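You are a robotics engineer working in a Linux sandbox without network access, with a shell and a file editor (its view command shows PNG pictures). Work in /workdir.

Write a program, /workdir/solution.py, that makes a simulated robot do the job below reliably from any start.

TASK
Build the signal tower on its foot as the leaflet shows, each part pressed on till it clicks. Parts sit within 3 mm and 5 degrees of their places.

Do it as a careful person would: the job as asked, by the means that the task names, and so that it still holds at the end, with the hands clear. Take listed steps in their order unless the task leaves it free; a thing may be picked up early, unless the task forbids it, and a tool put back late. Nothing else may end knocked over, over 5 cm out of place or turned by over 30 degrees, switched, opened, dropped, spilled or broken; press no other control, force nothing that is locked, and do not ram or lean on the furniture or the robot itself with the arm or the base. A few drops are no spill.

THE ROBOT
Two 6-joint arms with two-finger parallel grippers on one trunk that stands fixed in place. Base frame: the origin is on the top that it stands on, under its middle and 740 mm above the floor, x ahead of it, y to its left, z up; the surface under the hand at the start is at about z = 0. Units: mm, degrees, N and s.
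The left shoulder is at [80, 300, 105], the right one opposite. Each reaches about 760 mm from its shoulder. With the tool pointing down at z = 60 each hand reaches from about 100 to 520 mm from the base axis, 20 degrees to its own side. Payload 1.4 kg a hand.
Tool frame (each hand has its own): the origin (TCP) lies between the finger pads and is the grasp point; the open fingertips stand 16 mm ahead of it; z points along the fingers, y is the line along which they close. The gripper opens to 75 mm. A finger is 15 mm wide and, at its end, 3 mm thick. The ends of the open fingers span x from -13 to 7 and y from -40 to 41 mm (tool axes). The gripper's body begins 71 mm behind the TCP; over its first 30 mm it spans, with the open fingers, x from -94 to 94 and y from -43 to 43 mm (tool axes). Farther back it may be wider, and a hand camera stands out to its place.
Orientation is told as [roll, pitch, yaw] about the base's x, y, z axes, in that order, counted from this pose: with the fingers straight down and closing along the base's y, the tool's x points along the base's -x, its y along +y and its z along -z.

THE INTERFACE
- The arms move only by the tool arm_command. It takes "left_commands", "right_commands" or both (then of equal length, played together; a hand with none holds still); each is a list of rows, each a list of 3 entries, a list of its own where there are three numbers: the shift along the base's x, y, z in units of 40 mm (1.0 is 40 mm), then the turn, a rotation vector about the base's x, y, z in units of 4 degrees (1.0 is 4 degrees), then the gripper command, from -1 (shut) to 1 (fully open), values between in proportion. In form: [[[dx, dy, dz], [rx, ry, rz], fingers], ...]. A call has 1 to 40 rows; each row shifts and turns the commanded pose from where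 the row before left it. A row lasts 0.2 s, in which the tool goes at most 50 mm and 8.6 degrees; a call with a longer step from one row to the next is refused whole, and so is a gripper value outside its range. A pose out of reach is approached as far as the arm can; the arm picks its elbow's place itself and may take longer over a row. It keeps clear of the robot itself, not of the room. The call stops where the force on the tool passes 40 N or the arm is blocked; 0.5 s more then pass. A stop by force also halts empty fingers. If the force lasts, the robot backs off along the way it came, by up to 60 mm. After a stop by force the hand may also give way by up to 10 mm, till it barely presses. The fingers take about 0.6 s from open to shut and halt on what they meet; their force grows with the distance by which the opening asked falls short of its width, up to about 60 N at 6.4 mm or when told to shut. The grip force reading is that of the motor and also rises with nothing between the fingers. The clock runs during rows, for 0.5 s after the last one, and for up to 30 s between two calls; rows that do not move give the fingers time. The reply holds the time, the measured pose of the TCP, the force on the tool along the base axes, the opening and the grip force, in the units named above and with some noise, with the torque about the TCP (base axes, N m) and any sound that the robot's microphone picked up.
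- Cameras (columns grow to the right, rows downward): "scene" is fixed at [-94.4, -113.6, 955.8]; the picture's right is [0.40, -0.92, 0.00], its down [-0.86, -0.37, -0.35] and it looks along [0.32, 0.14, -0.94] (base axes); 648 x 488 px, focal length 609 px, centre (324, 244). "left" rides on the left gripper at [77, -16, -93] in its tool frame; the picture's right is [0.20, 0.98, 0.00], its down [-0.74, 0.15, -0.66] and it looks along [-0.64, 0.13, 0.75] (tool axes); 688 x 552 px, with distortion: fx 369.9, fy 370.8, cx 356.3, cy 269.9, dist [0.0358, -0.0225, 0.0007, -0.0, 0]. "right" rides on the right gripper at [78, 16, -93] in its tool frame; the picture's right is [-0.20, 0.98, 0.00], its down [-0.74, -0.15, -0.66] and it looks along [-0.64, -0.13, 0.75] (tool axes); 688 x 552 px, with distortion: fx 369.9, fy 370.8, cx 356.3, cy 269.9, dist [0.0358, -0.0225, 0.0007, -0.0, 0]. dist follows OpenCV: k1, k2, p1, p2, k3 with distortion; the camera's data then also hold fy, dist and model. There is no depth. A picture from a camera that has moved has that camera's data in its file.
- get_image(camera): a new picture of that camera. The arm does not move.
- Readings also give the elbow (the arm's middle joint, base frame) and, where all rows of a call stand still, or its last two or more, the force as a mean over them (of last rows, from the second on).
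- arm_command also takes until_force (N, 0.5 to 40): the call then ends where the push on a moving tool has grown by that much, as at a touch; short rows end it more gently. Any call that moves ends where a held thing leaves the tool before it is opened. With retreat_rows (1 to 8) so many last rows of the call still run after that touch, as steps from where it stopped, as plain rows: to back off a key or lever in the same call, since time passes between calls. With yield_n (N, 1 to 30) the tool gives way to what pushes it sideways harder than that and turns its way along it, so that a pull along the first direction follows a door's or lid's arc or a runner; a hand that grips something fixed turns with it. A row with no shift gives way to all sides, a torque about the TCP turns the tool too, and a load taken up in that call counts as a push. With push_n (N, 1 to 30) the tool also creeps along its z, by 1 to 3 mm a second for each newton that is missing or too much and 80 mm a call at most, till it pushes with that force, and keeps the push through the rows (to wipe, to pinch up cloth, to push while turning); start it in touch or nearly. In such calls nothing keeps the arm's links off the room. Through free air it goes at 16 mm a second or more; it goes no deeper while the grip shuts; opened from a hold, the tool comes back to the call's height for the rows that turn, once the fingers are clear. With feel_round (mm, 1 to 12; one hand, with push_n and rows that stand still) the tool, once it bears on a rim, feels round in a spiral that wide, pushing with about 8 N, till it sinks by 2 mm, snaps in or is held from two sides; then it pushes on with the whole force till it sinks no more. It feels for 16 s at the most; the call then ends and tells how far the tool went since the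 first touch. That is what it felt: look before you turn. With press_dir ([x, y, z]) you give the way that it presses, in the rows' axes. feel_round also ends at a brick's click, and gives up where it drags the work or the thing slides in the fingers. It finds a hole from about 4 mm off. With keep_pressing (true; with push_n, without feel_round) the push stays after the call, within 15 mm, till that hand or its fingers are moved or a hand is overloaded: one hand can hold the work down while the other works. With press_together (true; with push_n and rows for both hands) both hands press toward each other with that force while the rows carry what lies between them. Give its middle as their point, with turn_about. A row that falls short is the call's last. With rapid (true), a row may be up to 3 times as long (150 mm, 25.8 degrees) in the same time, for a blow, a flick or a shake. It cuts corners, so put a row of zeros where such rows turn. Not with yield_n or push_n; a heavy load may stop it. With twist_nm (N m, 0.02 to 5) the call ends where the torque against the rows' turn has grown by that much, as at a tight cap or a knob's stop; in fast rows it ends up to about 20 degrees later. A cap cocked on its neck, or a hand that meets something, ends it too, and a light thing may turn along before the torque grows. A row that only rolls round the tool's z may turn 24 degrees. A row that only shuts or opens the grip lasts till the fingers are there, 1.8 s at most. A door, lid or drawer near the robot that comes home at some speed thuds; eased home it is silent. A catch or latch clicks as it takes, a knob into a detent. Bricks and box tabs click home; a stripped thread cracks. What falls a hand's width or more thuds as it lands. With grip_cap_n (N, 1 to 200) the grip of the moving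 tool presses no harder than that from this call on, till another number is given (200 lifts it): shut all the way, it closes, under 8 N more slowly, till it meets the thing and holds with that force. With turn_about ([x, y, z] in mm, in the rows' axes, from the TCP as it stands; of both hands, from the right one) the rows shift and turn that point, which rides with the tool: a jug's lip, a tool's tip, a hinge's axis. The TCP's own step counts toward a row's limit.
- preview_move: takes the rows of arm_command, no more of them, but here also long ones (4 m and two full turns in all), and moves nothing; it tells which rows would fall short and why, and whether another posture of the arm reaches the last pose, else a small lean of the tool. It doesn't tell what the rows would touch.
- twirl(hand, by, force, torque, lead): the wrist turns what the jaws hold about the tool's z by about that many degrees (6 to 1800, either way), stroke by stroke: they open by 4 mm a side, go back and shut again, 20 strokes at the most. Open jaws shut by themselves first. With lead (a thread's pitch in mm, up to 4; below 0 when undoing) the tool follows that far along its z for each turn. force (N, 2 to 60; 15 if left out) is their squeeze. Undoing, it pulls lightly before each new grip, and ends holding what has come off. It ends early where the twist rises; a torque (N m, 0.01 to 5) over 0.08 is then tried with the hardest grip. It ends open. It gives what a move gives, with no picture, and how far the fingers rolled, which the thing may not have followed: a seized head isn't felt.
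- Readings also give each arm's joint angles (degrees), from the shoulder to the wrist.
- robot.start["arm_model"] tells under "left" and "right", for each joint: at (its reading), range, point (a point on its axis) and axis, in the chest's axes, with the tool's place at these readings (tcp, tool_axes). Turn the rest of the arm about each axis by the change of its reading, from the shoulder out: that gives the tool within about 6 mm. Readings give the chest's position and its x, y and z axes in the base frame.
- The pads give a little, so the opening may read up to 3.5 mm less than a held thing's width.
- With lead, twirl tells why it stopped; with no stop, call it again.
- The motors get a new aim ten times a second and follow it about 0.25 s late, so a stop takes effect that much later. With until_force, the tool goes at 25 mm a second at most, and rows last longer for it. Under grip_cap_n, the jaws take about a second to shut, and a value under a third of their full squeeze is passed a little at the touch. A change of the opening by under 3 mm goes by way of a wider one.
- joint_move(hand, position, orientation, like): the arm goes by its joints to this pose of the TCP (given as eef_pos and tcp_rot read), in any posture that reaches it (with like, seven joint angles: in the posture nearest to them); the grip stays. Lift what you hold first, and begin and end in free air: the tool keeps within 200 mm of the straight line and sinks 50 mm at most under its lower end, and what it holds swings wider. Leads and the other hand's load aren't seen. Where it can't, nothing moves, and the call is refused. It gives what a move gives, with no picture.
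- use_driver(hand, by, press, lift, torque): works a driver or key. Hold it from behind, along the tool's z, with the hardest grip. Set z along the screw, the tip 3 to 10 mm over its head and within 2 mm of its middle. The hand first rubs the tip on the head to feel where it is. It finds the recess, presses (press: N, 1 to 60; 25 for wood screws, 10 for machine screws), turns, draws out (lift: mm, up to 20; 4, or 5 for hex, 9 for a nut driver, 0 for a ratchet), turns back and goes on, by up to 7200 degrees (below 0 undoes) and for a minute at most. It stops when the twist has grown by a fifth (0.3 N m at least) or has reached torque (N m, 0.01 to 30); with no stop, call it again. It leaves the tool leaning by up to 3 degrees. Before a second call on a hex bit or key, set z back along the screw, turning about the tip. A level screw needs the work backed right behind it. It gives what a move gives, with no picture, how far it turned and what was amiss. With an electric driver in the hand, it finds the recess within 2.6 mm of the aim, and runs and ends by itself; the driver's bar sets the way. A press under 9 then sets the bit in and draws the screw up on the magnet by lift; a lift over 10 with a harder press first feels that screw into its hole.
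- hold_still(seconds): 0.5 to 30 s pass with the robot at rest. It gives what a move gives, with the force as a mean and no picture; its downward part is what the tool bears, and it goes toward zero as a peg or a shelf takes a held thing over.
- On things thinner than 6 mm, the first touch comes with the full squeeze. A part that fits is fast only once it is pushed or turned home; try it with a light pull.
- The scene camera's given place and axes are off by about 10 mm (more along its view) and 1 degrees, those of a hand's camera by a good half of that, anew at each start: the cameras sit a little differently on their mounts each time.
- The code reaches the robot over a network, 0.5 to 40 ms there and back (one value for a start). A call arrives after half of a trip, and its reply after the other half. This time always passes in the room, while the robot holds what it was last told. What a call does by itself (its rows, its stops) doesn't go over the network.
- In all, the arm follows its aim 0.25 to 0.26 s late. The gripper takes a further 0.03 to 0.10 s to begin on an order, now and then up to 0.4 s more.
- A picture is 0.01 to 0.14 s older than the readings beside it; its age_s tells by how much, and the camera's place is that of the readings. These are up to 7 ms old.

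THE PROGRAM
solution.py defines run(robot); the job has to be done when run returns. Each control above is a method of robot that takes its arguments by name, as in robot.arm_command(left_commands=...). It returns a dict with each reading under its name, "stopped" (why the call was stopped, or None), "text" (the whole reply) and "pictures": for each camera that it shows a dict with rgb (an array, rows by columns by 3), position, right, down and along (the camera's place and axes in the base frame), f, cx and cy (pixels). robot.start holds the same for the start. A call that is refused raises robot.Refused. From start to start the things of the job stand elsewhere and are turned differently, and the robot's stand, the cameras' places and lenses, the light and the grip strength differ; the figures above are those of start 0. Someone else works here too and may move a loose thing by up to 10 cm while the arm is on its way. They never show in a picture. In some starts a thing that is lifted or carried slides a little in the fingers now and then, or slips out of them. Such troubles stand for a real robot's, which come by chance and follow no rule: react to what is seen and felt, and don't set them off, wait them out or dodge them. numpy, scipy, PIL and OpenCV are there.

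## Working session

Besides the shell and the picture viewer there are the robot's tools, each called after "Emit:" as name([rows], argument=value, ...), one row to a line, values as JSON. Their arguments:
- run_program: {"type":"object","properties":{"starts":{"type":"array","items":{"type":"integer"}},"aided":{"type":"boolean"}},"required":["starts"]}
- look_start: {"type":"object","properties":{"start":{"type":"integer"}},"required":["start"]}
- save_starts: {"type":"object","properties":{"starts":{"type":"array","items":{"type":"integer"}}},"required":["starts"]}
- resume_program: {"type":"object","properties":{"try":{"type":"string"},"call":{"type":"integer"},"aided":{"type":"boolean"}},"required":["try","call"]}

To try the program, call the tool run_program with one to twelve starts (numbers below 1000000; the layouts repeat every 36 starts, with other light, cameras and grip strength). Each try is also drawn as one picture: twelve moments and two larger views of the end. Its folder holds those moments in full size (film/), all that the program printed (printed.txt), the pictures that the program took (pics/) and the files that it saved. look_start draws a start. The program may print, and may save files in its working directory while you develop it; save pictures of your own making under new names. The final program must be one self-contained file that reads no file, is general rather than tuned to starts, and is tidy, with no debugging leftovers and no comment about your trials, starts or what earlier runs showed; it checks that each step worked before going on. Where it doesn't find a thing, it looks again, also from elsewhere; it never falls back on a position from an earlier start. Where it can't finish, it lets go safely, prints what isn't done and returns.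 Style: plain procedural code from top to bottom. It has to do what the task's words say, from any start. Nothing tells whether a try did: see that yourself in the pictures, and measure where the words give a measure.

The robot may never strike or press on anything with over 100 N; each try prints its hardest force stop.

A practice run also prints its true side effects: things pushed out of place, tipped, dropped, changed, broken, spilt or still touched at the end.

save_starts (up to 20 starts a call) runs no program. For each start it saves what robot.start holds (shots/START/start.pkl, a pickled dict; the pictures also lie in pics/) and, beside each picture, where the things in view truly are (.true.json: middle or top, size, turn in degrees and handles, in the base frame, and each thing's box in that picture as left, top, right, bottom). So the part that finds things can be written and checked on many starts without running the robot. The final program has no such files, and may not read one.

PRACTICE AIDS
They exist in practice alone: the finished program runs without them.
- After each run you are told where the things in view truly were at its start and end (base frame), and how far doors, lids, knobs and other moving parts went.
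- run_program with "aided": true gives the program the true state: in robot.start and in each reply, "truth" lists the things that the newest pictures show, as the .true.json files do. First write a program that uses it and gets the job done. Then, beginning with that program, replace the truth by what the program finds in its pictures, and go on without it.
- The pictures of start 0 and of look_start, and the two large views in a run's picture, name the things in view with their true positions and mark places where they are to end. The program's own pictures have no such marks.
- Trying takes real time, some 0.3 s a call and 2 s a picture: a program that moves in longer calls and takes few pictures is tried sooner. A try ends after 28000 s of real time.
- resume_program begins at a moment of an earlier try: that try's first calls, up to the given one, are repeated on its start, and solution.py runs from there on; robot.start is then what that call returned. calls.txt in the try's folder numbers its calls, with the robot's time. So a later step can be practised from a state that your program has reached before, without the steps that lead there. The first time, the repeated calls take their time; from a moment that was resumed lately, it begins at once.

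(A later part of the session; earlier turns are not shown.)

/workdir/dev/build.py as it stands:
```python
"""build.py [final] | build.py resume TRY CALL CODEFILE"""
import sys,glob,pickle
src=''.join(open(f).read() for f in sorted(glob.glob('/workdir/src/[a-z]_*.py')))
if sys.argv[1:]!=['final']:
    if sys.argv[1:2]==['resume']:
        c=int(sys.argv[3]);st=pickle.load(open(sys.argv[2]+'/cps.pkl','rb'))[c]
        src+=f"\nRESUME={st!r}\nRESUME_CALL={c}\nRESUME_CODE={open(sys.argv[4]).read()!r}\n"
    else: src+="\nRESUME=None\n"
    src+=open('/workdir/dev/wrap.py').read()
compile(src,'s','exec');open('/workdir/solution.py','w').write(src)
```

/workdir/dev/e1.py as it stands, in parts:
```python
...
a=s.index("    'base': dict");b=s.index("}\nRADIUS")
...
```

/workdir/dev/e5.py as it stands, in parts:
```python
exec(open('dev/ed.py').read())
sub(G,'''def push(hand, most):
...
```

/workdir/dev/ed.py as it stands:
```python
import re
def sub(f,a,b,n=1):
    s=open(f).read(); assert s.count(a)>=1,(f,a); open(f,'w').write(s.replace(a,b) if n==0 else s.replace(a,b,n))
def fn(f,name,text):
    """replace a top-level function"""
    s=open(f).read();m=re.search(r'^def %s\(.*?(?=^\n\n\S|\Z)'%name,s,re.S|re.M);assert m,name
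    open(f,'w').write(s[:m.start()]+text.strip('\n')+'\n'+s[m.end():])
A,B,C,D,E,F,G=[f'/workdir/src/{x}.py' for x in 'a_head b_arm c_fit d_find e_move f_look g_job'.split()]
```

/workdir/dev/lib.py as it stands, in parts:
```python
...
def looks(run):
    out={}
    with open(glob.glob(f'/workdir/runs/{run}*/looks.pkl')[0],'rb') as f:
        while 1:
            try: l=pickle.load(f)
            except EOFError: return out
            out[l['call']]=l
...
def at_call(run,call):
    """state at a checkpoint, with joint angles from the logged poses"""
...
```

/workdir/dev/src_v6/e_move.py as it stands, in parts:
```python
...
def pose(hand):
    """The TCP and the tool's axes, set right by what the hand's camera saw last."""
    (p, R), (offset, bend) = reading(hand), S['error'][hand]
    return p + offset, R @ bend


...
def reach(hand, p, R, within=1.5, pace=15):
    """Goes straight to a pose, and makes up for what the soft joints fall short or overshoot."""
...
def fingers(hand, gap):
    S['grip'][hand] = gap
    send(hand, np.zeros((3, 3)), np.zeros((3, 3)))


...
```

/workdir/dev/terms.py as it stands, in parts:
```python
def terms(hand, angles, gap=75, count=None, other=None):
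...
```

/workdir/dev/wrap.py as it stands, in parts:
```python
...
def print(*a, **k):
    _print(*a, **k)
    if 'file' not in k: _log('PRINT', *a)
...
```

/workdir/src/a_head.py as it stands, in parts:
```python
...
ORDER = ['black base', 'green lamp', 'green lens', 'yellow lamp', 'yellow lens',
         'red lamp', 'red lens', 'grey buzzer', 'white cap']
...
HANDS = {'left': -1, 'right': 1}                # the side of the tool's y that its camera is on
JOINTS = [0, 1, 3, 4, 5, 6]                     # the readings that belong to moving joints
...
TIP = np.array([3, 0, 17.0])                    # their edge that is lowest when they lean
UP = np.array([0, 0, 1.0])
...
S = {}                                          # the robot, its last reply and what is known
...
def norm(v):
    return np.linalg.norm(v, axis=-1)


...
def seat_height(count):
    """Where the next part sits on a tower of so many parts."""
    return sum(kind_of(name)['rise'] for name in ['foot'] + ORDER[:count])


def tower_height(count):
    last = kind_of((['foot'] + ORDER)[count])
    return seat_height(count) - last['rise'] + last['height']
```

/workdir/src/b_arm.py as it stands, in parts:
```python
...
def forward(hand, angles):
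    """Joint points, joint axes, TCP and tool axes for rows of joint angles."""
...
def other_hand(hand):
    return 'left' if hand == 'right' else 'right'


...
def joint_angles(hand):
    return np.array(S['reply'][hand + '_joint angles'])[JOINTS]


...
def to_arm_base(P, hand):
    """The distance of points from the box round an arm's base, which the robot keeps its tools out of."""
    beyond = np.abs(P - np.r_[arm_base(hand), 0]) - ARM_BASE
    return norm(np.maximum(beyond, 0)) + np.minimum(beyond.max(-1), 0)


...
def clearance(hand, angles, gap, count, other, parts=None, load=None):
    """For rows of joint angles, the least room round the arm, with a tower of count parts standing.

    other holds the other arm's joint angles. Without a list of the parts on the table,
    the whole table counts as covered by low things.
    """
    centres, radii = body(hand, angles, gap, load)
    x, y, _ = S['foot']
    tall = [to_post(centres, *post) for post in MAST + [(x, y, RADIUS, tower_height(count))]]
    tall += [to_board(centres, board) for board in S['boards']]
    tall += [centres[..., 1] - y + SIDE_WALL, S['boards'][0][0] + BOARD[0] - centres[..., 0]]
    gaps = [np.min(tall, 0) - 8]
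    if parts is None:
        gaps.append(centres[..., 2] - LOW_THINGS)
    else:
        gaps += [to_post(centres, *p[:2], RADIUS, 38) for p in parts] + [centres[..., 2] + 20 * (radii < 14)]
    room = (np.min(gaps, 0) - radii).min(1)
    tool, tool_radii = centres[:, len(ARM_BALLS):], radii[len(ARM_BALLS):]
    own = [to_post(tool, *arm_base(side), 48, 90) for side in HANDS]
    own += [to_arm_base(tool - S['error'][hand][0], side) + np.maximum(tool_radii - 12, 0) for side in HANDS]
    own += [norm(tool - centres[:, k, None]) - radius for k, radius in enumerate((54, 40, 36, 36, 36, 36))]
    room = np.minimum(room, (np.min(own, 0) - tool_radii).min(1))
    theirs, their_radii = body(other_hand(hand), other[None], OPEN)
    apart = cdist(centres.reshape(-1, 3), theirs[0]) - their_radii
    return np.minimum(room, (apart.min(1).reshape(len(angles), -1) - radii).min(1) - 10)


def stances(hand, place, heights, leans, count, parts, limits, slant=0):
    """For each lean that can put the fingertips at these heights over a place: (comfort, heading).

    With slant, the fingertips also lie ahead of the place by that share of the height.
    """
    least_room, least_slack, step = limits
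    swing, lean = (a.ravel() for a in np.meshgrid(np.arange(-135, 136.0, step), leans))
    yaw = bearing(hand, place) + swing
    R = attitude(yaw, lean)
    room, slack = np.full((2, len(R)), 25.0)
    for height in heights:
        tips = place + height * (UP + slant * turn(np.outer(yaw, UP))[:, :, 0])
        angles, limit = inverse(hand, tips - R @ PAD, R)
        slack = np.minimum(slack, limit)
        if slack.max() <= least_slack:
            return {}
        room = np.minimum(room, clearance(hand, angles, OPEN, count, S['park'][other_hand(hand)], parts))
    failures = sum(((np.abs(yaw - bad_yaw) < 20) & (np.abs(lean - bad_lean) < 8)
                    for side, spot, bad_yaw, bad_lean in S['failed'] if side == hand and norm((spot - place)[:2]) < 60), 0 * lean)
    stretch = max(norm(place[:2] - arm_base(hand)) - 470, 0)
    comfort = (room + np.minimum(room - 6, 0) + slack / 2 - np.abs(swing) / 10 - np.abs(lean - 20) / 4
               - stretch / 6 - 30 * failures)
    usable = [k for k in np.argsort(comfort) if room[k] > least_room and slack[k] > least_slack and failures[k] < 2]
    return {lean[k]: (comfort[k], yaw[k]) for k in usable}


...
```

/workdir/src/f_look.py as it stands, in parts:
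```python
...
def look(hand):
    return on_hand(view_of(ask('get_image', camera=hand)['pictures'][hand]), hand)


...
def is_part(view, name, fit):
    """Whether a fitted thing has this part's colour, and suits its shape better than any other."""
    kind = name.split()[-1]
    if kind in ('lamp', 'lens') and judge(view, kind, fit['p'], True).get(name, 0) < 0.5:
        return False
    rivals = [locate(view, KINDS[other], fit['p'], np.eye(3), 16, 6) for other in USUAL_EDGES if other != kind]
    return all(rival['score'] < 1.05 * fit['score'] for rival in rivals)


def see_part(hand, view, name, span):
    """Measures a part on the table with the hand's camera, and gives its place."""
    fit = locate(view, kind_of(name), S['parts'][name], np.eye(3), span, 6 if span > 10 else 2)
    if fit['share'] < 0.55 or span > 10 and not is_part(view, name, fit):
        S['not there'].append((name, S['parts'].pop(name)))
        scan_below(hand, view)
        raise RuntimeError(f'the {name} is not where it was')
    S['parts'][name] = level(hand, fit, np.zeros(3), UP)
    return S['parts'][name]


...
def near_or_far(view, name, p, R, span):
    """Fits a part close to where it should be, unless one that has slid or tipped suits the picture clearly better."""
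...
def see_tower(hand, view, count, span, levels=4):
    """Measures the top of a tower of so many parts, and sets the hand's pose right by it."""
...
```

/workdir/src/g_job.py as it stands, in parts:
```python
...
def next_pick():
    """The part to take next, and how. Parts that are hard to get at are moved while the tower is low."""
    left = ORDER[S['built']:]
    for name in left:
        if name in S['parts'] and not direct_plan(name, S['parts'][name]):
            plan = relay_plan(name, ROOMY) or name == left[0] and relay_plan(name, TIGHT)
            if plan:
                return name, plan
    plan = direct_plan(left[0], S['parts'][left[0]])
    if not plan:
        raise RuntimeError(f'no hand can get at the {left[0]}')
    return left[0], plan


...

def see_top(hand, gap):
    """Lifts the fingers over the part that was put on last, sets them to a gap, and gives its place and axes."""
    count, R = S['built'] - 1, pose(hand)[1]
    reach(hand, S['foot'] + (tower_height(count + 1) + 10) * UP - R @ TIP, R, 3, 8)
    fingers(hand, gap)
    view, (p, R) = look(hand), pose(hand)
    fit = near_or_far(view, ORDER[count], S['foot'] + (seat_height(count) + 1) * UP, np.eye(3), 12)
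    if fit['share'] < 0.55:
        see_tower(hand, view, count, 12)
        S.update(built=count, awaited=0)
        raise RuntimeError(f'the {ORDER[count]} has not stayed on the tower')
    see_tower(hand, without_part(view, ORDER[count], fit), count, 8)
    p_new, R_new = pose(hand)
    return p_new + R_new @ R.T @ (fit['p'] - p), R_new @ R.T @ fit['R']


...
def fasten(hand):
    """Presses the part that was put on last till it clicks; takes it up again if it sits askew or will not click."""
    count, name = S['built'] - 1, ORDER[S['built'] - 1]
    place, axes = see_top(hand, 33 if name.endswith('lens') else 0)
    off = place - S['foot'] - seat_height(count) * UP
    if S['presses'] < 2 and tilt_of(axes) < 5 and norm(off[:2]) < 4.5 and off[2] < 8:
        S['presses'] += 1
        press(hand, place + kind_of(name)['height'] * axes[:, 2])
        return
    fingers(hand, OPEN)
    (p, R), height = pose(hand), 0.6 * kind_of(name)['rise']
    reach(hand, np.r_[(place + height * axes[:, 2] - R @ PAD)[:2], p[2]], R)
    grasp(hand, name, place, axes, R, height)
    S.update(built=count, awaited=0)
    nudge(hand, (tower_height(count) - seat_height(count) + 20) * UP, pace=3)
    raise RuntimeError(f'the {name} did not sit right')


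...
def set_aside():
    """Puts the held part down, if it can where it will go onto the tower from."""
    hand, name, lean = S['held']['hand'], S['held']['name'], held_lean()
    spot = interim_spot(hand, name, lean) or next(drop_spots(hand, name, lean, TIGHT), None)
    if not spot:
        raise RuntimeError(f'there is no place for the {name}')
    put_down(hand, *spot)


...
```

```bash
cd /workdir && cat > /tmp/e.py <<'EOF'
exec(open('dev/ed.py').read())
fn(G,'see_top','''def see_top(hand, gap):
    """Lifts the fingers over the part that was put on last, sets them to a gap, and gives its place and axes."""
    count, R = S['built'] - 1, pose(hand)[1]
    reach(hand, S['foot'] + (tower_height(count + 1) + 10) * UP - R @ TIP, R, 3, 8)
    fingers(hand, gap)
    view = look(hand)
    fit = near_or_far(view, ORDER[count], S['foot'] + (seat_height(count) + 1) * UP, np.eye(3), 12)
    if fit['share'] < 0.55:
        see_tower(hand, view, count, 12)
        S.update(built=count, awaited=0)
        raise RuntimeError(f'the {ORDER[count]} has not stayed on the tower')
    return fit['p'], fit['R']
''')
sub(G,"norm(off[:2]) < 4.5 and off[2] < 8","norm(off[:2]) < 6 and off[2] < 7")
sub(F,"fit['share'] < 0.55 or span > 10","fit['share'] < 0.45 or span > 10")
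sub(F,"< 1.05 * fit['score']","< 1.15 * fit['score']")
sub(G,"    if not plan:\n        raise RuntimeError(f'no hand can get at the {left[0]}')","    if not plan:\n        S['failed'] = []\n        raise RuntimeError(f'no hand can get at the {left[0]}')")
sub(G,"    if not spot:\n","    if not spot:\n        S['failed'] = []\n")
EOF
python3 /tmp/e.py; cat dev/terms.py; grep -h -B1 "PRINT.*robot's body" runs/04[27]*/log.txt | grep " mv " | cut -c1-110;  grep -H "PRINT.*robot's body" runs/04[27]*/log.txt | sed 's/PRINT.*short by//'
```

```text
def terms(hand, angles, gap=75, count=None, other=None):
    angles=np.atleast_2d(angles);count=S['built'] if count is None else count
    other=joint_angles(other_hand(hand)) if other is None else other
    centres, radii = body(hand, angles, gap);x,y,_=S['foot'];o={}
    def m(name,d,r=radii): g=d-r;o[name]=[f'{a:.0f}@{b}' for a,b in zip(g.min(1),g.argmin(1))]
    for k,post in enumerate(MAST): m(f'mast{k}',to_post(centres,*post)-8)
    m('tower',to_post(centres,x,y,RADIUS,tower_height(count))-8)
    for k,b in enumerate(S['boards']): m(f'board{k}',to_board(centres,b)-8)
    m('rlim',centres[...,1]-y+SIDE_WALL-8);m('back',S['boards'][0][0]+BOARD[0]-centres[...,0]-8);m('low',centres[...,2]-LOW_THINGS)
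    tool,tr=centres[:,len(ARM_BALLS):],radii[len(ARM_BALLS):]
    for side in HANDS: m('post'+side,to_post(tool,*arm_base(side),48,90),tr);m('base'+side,to_arm_base(tool-S['error'][hand][0],side)+np.maximum(tr-12,0),tr)
    m('self',np.min([norm(tool-centres[:,k,None])-r for k,r in enumerate((54,40,36,36,36,36))],0),tr)
    th,thr=body(other_hand(hand),other[None],OPEN);m('other',(cdist(centres.reshape(-1,3),th[0])-thr).min(1).reshape(len(angles),-1)-10)
    return {k:v for k,v in o.items() if min(float(a.split('@')[0]) for a in v)<25}
[115]    mv r 3 [-2.5,0.7,-34.7] > [142.4,255.0,67.2] [-6.5,-44.9,131.8] F [0.9,4.4,0.2] g 74.9 right hand out
[86]    mv r 8 [1.6,-0.7,-56.6] > [210.6,190.5,38.5] [0.0,17.3,-169.2] F [-0.2,-0.7,1.6] g 48.5 right hand out
[225]    mv l 2 [-3.0,-1.1,-29.5] > [146.8,-225.1,53.3] [6.6,-37.0,-127.9] F [0.3,0.2,1.5] g 75.0 left hand ou
[20]    mv r 3 [-1.7,-0.2,-33.1] > [141.5,256.2,69.2] [-6.6,-45.0,130.5] F [1.1,4.8,0.5] g 75.0 right hand out
[166]    mv r 3 [0.9,1.5,-34.1] > [139.2,256.3,74.0] [-5.3,-39.6,129.5] F [1.1,5.3,0.7] g 75.0 right hand out 
runs/042_start204/log.txt:[115]  10.0 mm and 0.0 degrees)
runs/047_start234/log.txt:[86]  7.0 mm and 0.0 degrees)
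runs/047_start235/log.txt:[225]  7.0 mm and 0.0 degrees)
runs/047_start240/log.txt:[20]  12.0 mm and 0.0 degrees)
runs/047_start240/log.txt:[166]  9.0 mm and 0.0 degrees)
```

```bash
cd /workdir && cat > /tmp/t.py <<'EOF'
exec(open('/workdir/dev/lib.py').read());exec(open('/workdir/dev/terms.py').read())
for run,c in (('047_start234',86),('047_start235',225),('047_start240',20),('047_start240',166),('042_start204',115)):
    at_call(run,c);h='left' if '235' in run else 'right';a=joint_angles(h)
    print(run,c,a.round(),terms(h,a),forward(h,a[None])[0][0,1:4].round().tolist(),S['error'][h][0].round())
# all logged poses: how far does joint 2 go?
import re
rows=[]
for r in sorted(glob.glob('runs/047*')):
    for c,l in looks(r[5:]).items():
        for h in HANDS: rows.append(np.array(l['reply'][h+'_joint angles'])[JOINTS].tolist()+[l['reply'][h+'_eef_pos'][2]])
A=np.array(rows);print(A[np.argsort(A[:,1])[[0,-1,-2,-3,-4,-6,-8,-10,-14,-18]]].round())
EOF
python3 /tmp/t.py
```

```text
047_start234 86 [  83.   49.   60.   66.  106. -109.] {'low': ['-17@21'], 'baseleft': ['8@48']} [[63.0, -280.0, 105.0], [90.0, -89.0, 281.0], [123.0, 155.0, 263.0]] [  4. -11.   5.]
047_start235 225 [ 77.  40.  72.  39.  67. -43.] {'low': ['-18@16'], 'baseright': ['5@10']} [[65.0, 281.0, 105.0], [107.0, 125.0, 302.0], [169.0, -111.0, 263.0]] [  7.  16. -13.]
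047_start240 20 [ 76.  43.  66.  36.  59. -42.] {'low': ['-9@17'], 'postleft': ['23@27'], 'baseleft': ['4@3'], 'other': ['13@65']} [[65.0, -281.0, 105.0], [112.0, -110.0, 288.0], [177.0, 130.0, 256.0]] [  5.  -7. -21.]
047_start240 166 [ 77.  47.  54.  47.  63. -43.] {'low': ['-4@16'], 'postleft': ['18@27'], 'baseleft': ['6@1'], 'other': ['4@65']} [[65.0, -281.0, 105.0], [111.0, -95.0, 274.0], [170.0, 147.0, 274.0]] [  5.  -7. -19.]
042_start204 115 [ 75.  44.  65.  37.  59. -44.] {'tower': ['18@89'], 'low': ['-11@17'], 'postleft': ['22@27'], 'baseleft': ['4@5'], 'other': ['13@65']} [[65.0, -281.0, 105.0], [111.0, -108.0, 286.0], [175.0, 133.0, 255.0]] [  0.  -5. -21.]
[[  46.  -34.  138.   54.   65.  -51.   91.]
 [  74.   58.   22.   87.   60.  -63.  114.]
 [  74.   52.   42.   72.   60.  -63.   74.]
 [  77.   50.   38.   60.   64.  -43.  128.]
 [  83.   49.   49.   76.  106. -109.   85.]
 [  76.   48.   44.   66.   61.  -61.  103.]
 [  75.   47.   60.   52.   60.  -62.   39.]
 [  77.   47.   54.   48.   64.  -43.   77.]
 [  66.   42.   74.   26.   90.    1.   32.]
 [  64.   41.   62.   40.   89.    1.   85.]]
```

```bash
cd /workdir && cat dev/tplan.py | head -50; cat > /tmp/e.py <<'EOF'
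exec(open('dev/ed.py').read())
sub(B,"""    own += [to_arm_base(tool - S['error'][hand][0], side) + np.maximum(tool_radii - 12, 0) for side in HANDS]
""","""    own += [to_arm_base(tool - S['error'][hand][0], side) + np.maximum(tool_radii - 12, 0) - margin
            for side, margin in ((hand, 0), (other_hand(hand), 9))]
""")
sub(B,"""    failures = sum(((np.abs(yaw - bad_yaw) < 20) & (np.abs(lean - bad_lean) < 8)
                    for side, spot, bad_yaw, bad_lean in S['failed'] if side == hand and norm((spot - place)[:2]) < 60), 0 * lean)
""","""    failures = np.zeros(len(R))
    for side, spot, bad_yaw, bad_lean in S['failed']:
        if side == hand and norm((spot - place)[:2]) < 60:
            failures += (np.abs(yaw - bad_yaw) < 20) & (np.abs(lean - bad_lean) < 8)
""")
EOF
python3 /tmp/e.py; nproc; (python3 dev/tplan.py 0 > dev/p0.txt 2>&1 & python3 dev/tplan.py 1 > dev/p1.txt 2>&1; wait); cat dev/p0.txt dev/p1.txt | cut -c1-200
```

```text
exec(open('/workdir/dev/lib.py').read())
import types
L=pickle.load(open('/workdir/dev/layouts.pkl','rb'))
FOOT={0:(230,-30),1:(280,-30),2:(280,-130),3:(280,-80),4:(280,-130),5:(280,-30),6:(280,-80),7:(280,-30),8:(280,-130),9:(280,-130),10:(280,-130),11:(230,-130),12:(230,-80),13:(280,-30),14:(230,-30),15:(280,-30),16:(280,-30),17:(280,-30),18:(180,-30),19:(280,-30),20:(280,-30),21:(280,-30),22:(280,-130),23:(280,-130),24:(280,70),25:(280,-130),26:(280,-130),27:(280,-30),28:(280,-130),29:(280,-30),30:(280,-30),31:(280,-130),32:(280,-30),33:(230,-30),34:(230,120),35:(280,70)}
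def setup(s):
    st=load(s);begin(types.SimpleNamespace(start=st))
    S['foot']=np.r_[FOOT[s],0.]
    B=sorted([np.array((k[1][0]-96,k[1][1],t['yaw']+90)) for k,t in L[s].items() if k[0]=='leaflet'],key=lambda a:a[1]);S['boards']=B
    note({short(k[0]):(1,np.r_[k[1],0]) for k in L[s] if short(k[0]) in ORDER})
if __name__=='__main__':
  for s in list(range(36))[int(sys.argv[1])::2]:
    setup(s);t=time.time();out=[]
    while S['built']<9:
        try: name,plan=next_pick()
        except RuntimeError: name=ORDER[S['built']];out.append(f"NONE{S['parts'].pop(name)}");S['built']+=1;continue
        if name==ORDER[S['built']] and tower_stances(plan[1],S['built'],[plan[3]],(3,2,7.5)):
            out.append(f"{plan[1][0]}{plan[3]:.0f}/{plan[0]:.0f}");S['parts'].pop(name);S['built']+=1
        else:
            p=interim_spot(plan[1],name,plan[3])[0];out.append(f"[{ORDER.index(name)}{plan[1][0]}{plan[3]:.0f}/{plan[0]:.0f} {S['parts'][name][:2].astype(int).tolist()}>{p[:2].astype(int).tolist()}]".replace(', ',','));S['parts'][name]=p
    print(s,' '.join(out),'%.0fs'%(time.time()-t),flush=True)
2
0 [1r40/13 [34,-101]>[300,-280]] l20/53 r20/58 l20/58 l30/40 l20/57 r30/45 r20/50 r25/49 r35/47 10s
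2 r25/46 r10/45 r20/60 r20/49 r25/39 r20/47 r20/53 r35/39 r30/39 8s
4 [6r-10/3 [136,-223]>[400,-200]] r20/52 r20/57 r20/61 r20/55 r20/59 l35/43 r20/53 r20/49 r35/35 10s
6 l20/53 r20/60 r20/61 l20/53 r20/54 r20/41 l30/35 r30/49 r35/44 9s
8 r20/41 r20/60 r20/61 l25/48 l30/52 r20/38 r20/49 r20/46 r25/48 11s
10 r20/52 r20/55 l25/55 r20/55 r10/41 r30/41 r35/45 r20/25 r25/50 11s
12 l10/32 r-10/-15 l20/45 l20/53 r20/58 r30/28 r25/49 r20/42 l35/50 10s
14 [2l-10/16 [173,250]>[300,140]] l20/52 r-10/-11 l20/61 r20/55 l25/57 r20/46 r20/50 r30/49 l30/47 14s
16 l-20/11 r20/60 l20/61 l20/55 r30/37 l25/44 l30/52 r30/46 l35/50 8s
18 [7r-10/8 [162,-249]>[240,-300]] l20/49 r10/31 r20/46 l20/53 l20/53 l25/45 r20/54 r20/44 r30/43 10s
20 [7l20/36 [377,-41]>[280,180]] l20/53 r20/57 l20/61 l10/21 r25/56 l25/44 r20/48 l25/47 r35/47 12s
22 [1r0/11 [187,-315]>[180,0]] l20/51 r20/60 r10/48 l25/44 r20/55 r30/44 r20/46 r20/47 r25/28 11s
24 [3l-10/-2 [153,241]>[140,140]] [8l-20/9 [153,398]>[380,-40]] l20/50 l20/60 l20/60 r20/50 r25/54 l20/51 r25/45 l30/49 r35/49 14s
26 [1r-20/5 [170,-306]>[240,-300]] r20/53 r20/55 r20/59 l30/36 r10/27 r20/48 l35/23 r20/49 r25/50 13s
28 r20/53 r20/58 l25/51 l25/47 l30/52 r35/28 r20/53 r20/46 r25/50 9s
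30 l20/53 r20/60 l20/57 l20/55 r25/57 l25/50 r35/32 r30/46 r35/42 8s
32 r20/49 r20/60 l20/48 l20/55 r25/52 l20/39 r30/51 l35/44 l35/49 8s
34 [3l-20/13 [174,337]>[340,-100]] l10/39 l20/49 l20/43 r20/52 r25/54 l20/50 l35/45 l25/43 l25/49 12s
1 l10/42 r20/55 l20/61 r20/55 r20/59 r30/40 l35/52 r30/48 r35/44 10s
3 [3l0/22 [195,292]>[360,40]] l20/53 r10/53 l20/59 l20/53 l30/39 r20/47 r30/54 r30/49 r30/49 10s
5 r20/50 l20/48 l20/58 r20/54 r20/56 l35/35 r30/51 r30/45 l35/50 8s
7 r20/49 r10/46 l35/31 l20/54 l30/51 l25/49 r20/50 r30/49 l30/46 9s
9 [7r0/12 [146,-209]>[380,-20]] r20/51 r20/60 l25/55 l25/45 r20/58 r25/46 r20/53 r20/46 r25/50 13s
11 r20/52 r20/57 r20/61 l25/50 l30/52 r10/15 l35/53 r25/46 r30/44 11s
13 r20/53 r10/50 l20/61 l20/55 l25/42 l25/49 r30/50 r30/48 r35/49 10s
15 [8l-20/-4 [148,251]>[200,-160]] r20/53 r20/58 r20/60 l20/50 l30/29 l20/48 l30/54 r30/49 l35/48 15s
17 r20/41 r20/57 r20/58 l20/55 r25/56 l25/50 r30/54 l35/45 l35/47 9s
19 [6r0/19 [156,-208]>[380,-280]] r20/52 r20/57 r20/60 r20/37 l20/57 r25/51 r30/54 r35/44 l35/46 10s
21 r20/53 r10/29 r20/51 l20/52 r35/52 l25/50 r30/50 r30/49 r35/50 11s
23 [1r-10/5 [169,-258]>[400,-300]] l20/51 r20/60 r20/61 r30/44 r20/52 r20/48 r20/51 r20/47 r25/45 12s
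25 [3l40/11 [30,104]>[180,-20]] r20/53 r10/50 r10/33 r20/55 r20/57 r20/51 r20/53 r20/49 r35/26 11s
27 r20/53 r20/60 l20/61 l20/53 r30/43 r25/47 r20/51 l35/47 r35/47 13s
29 r20/53 l20/60 r20/45 l20/53 r25/59 l25/47 r35/52 r25/46 l35/50 10s
31 r20/53 r20/56 r20/57 r10/20 r10/36 l30/44 r20/52 r20/49 r35/34 8s
33 l20/53 r20/53 r10/41 l20/52 l25/43 l30/40 r25/51 r35/45 r35/44 9s
35 [3l-20/10 [173,326]>[240,220]] r20/53 l20/57 l30/45 l20/52 l30/40 l20/51 r30/51 r35/43 l35/50 12s
```

```bash
cd /workdir && python3 dev/build.py && cp -r src dev/src_v7
```

```text
(no output)
```

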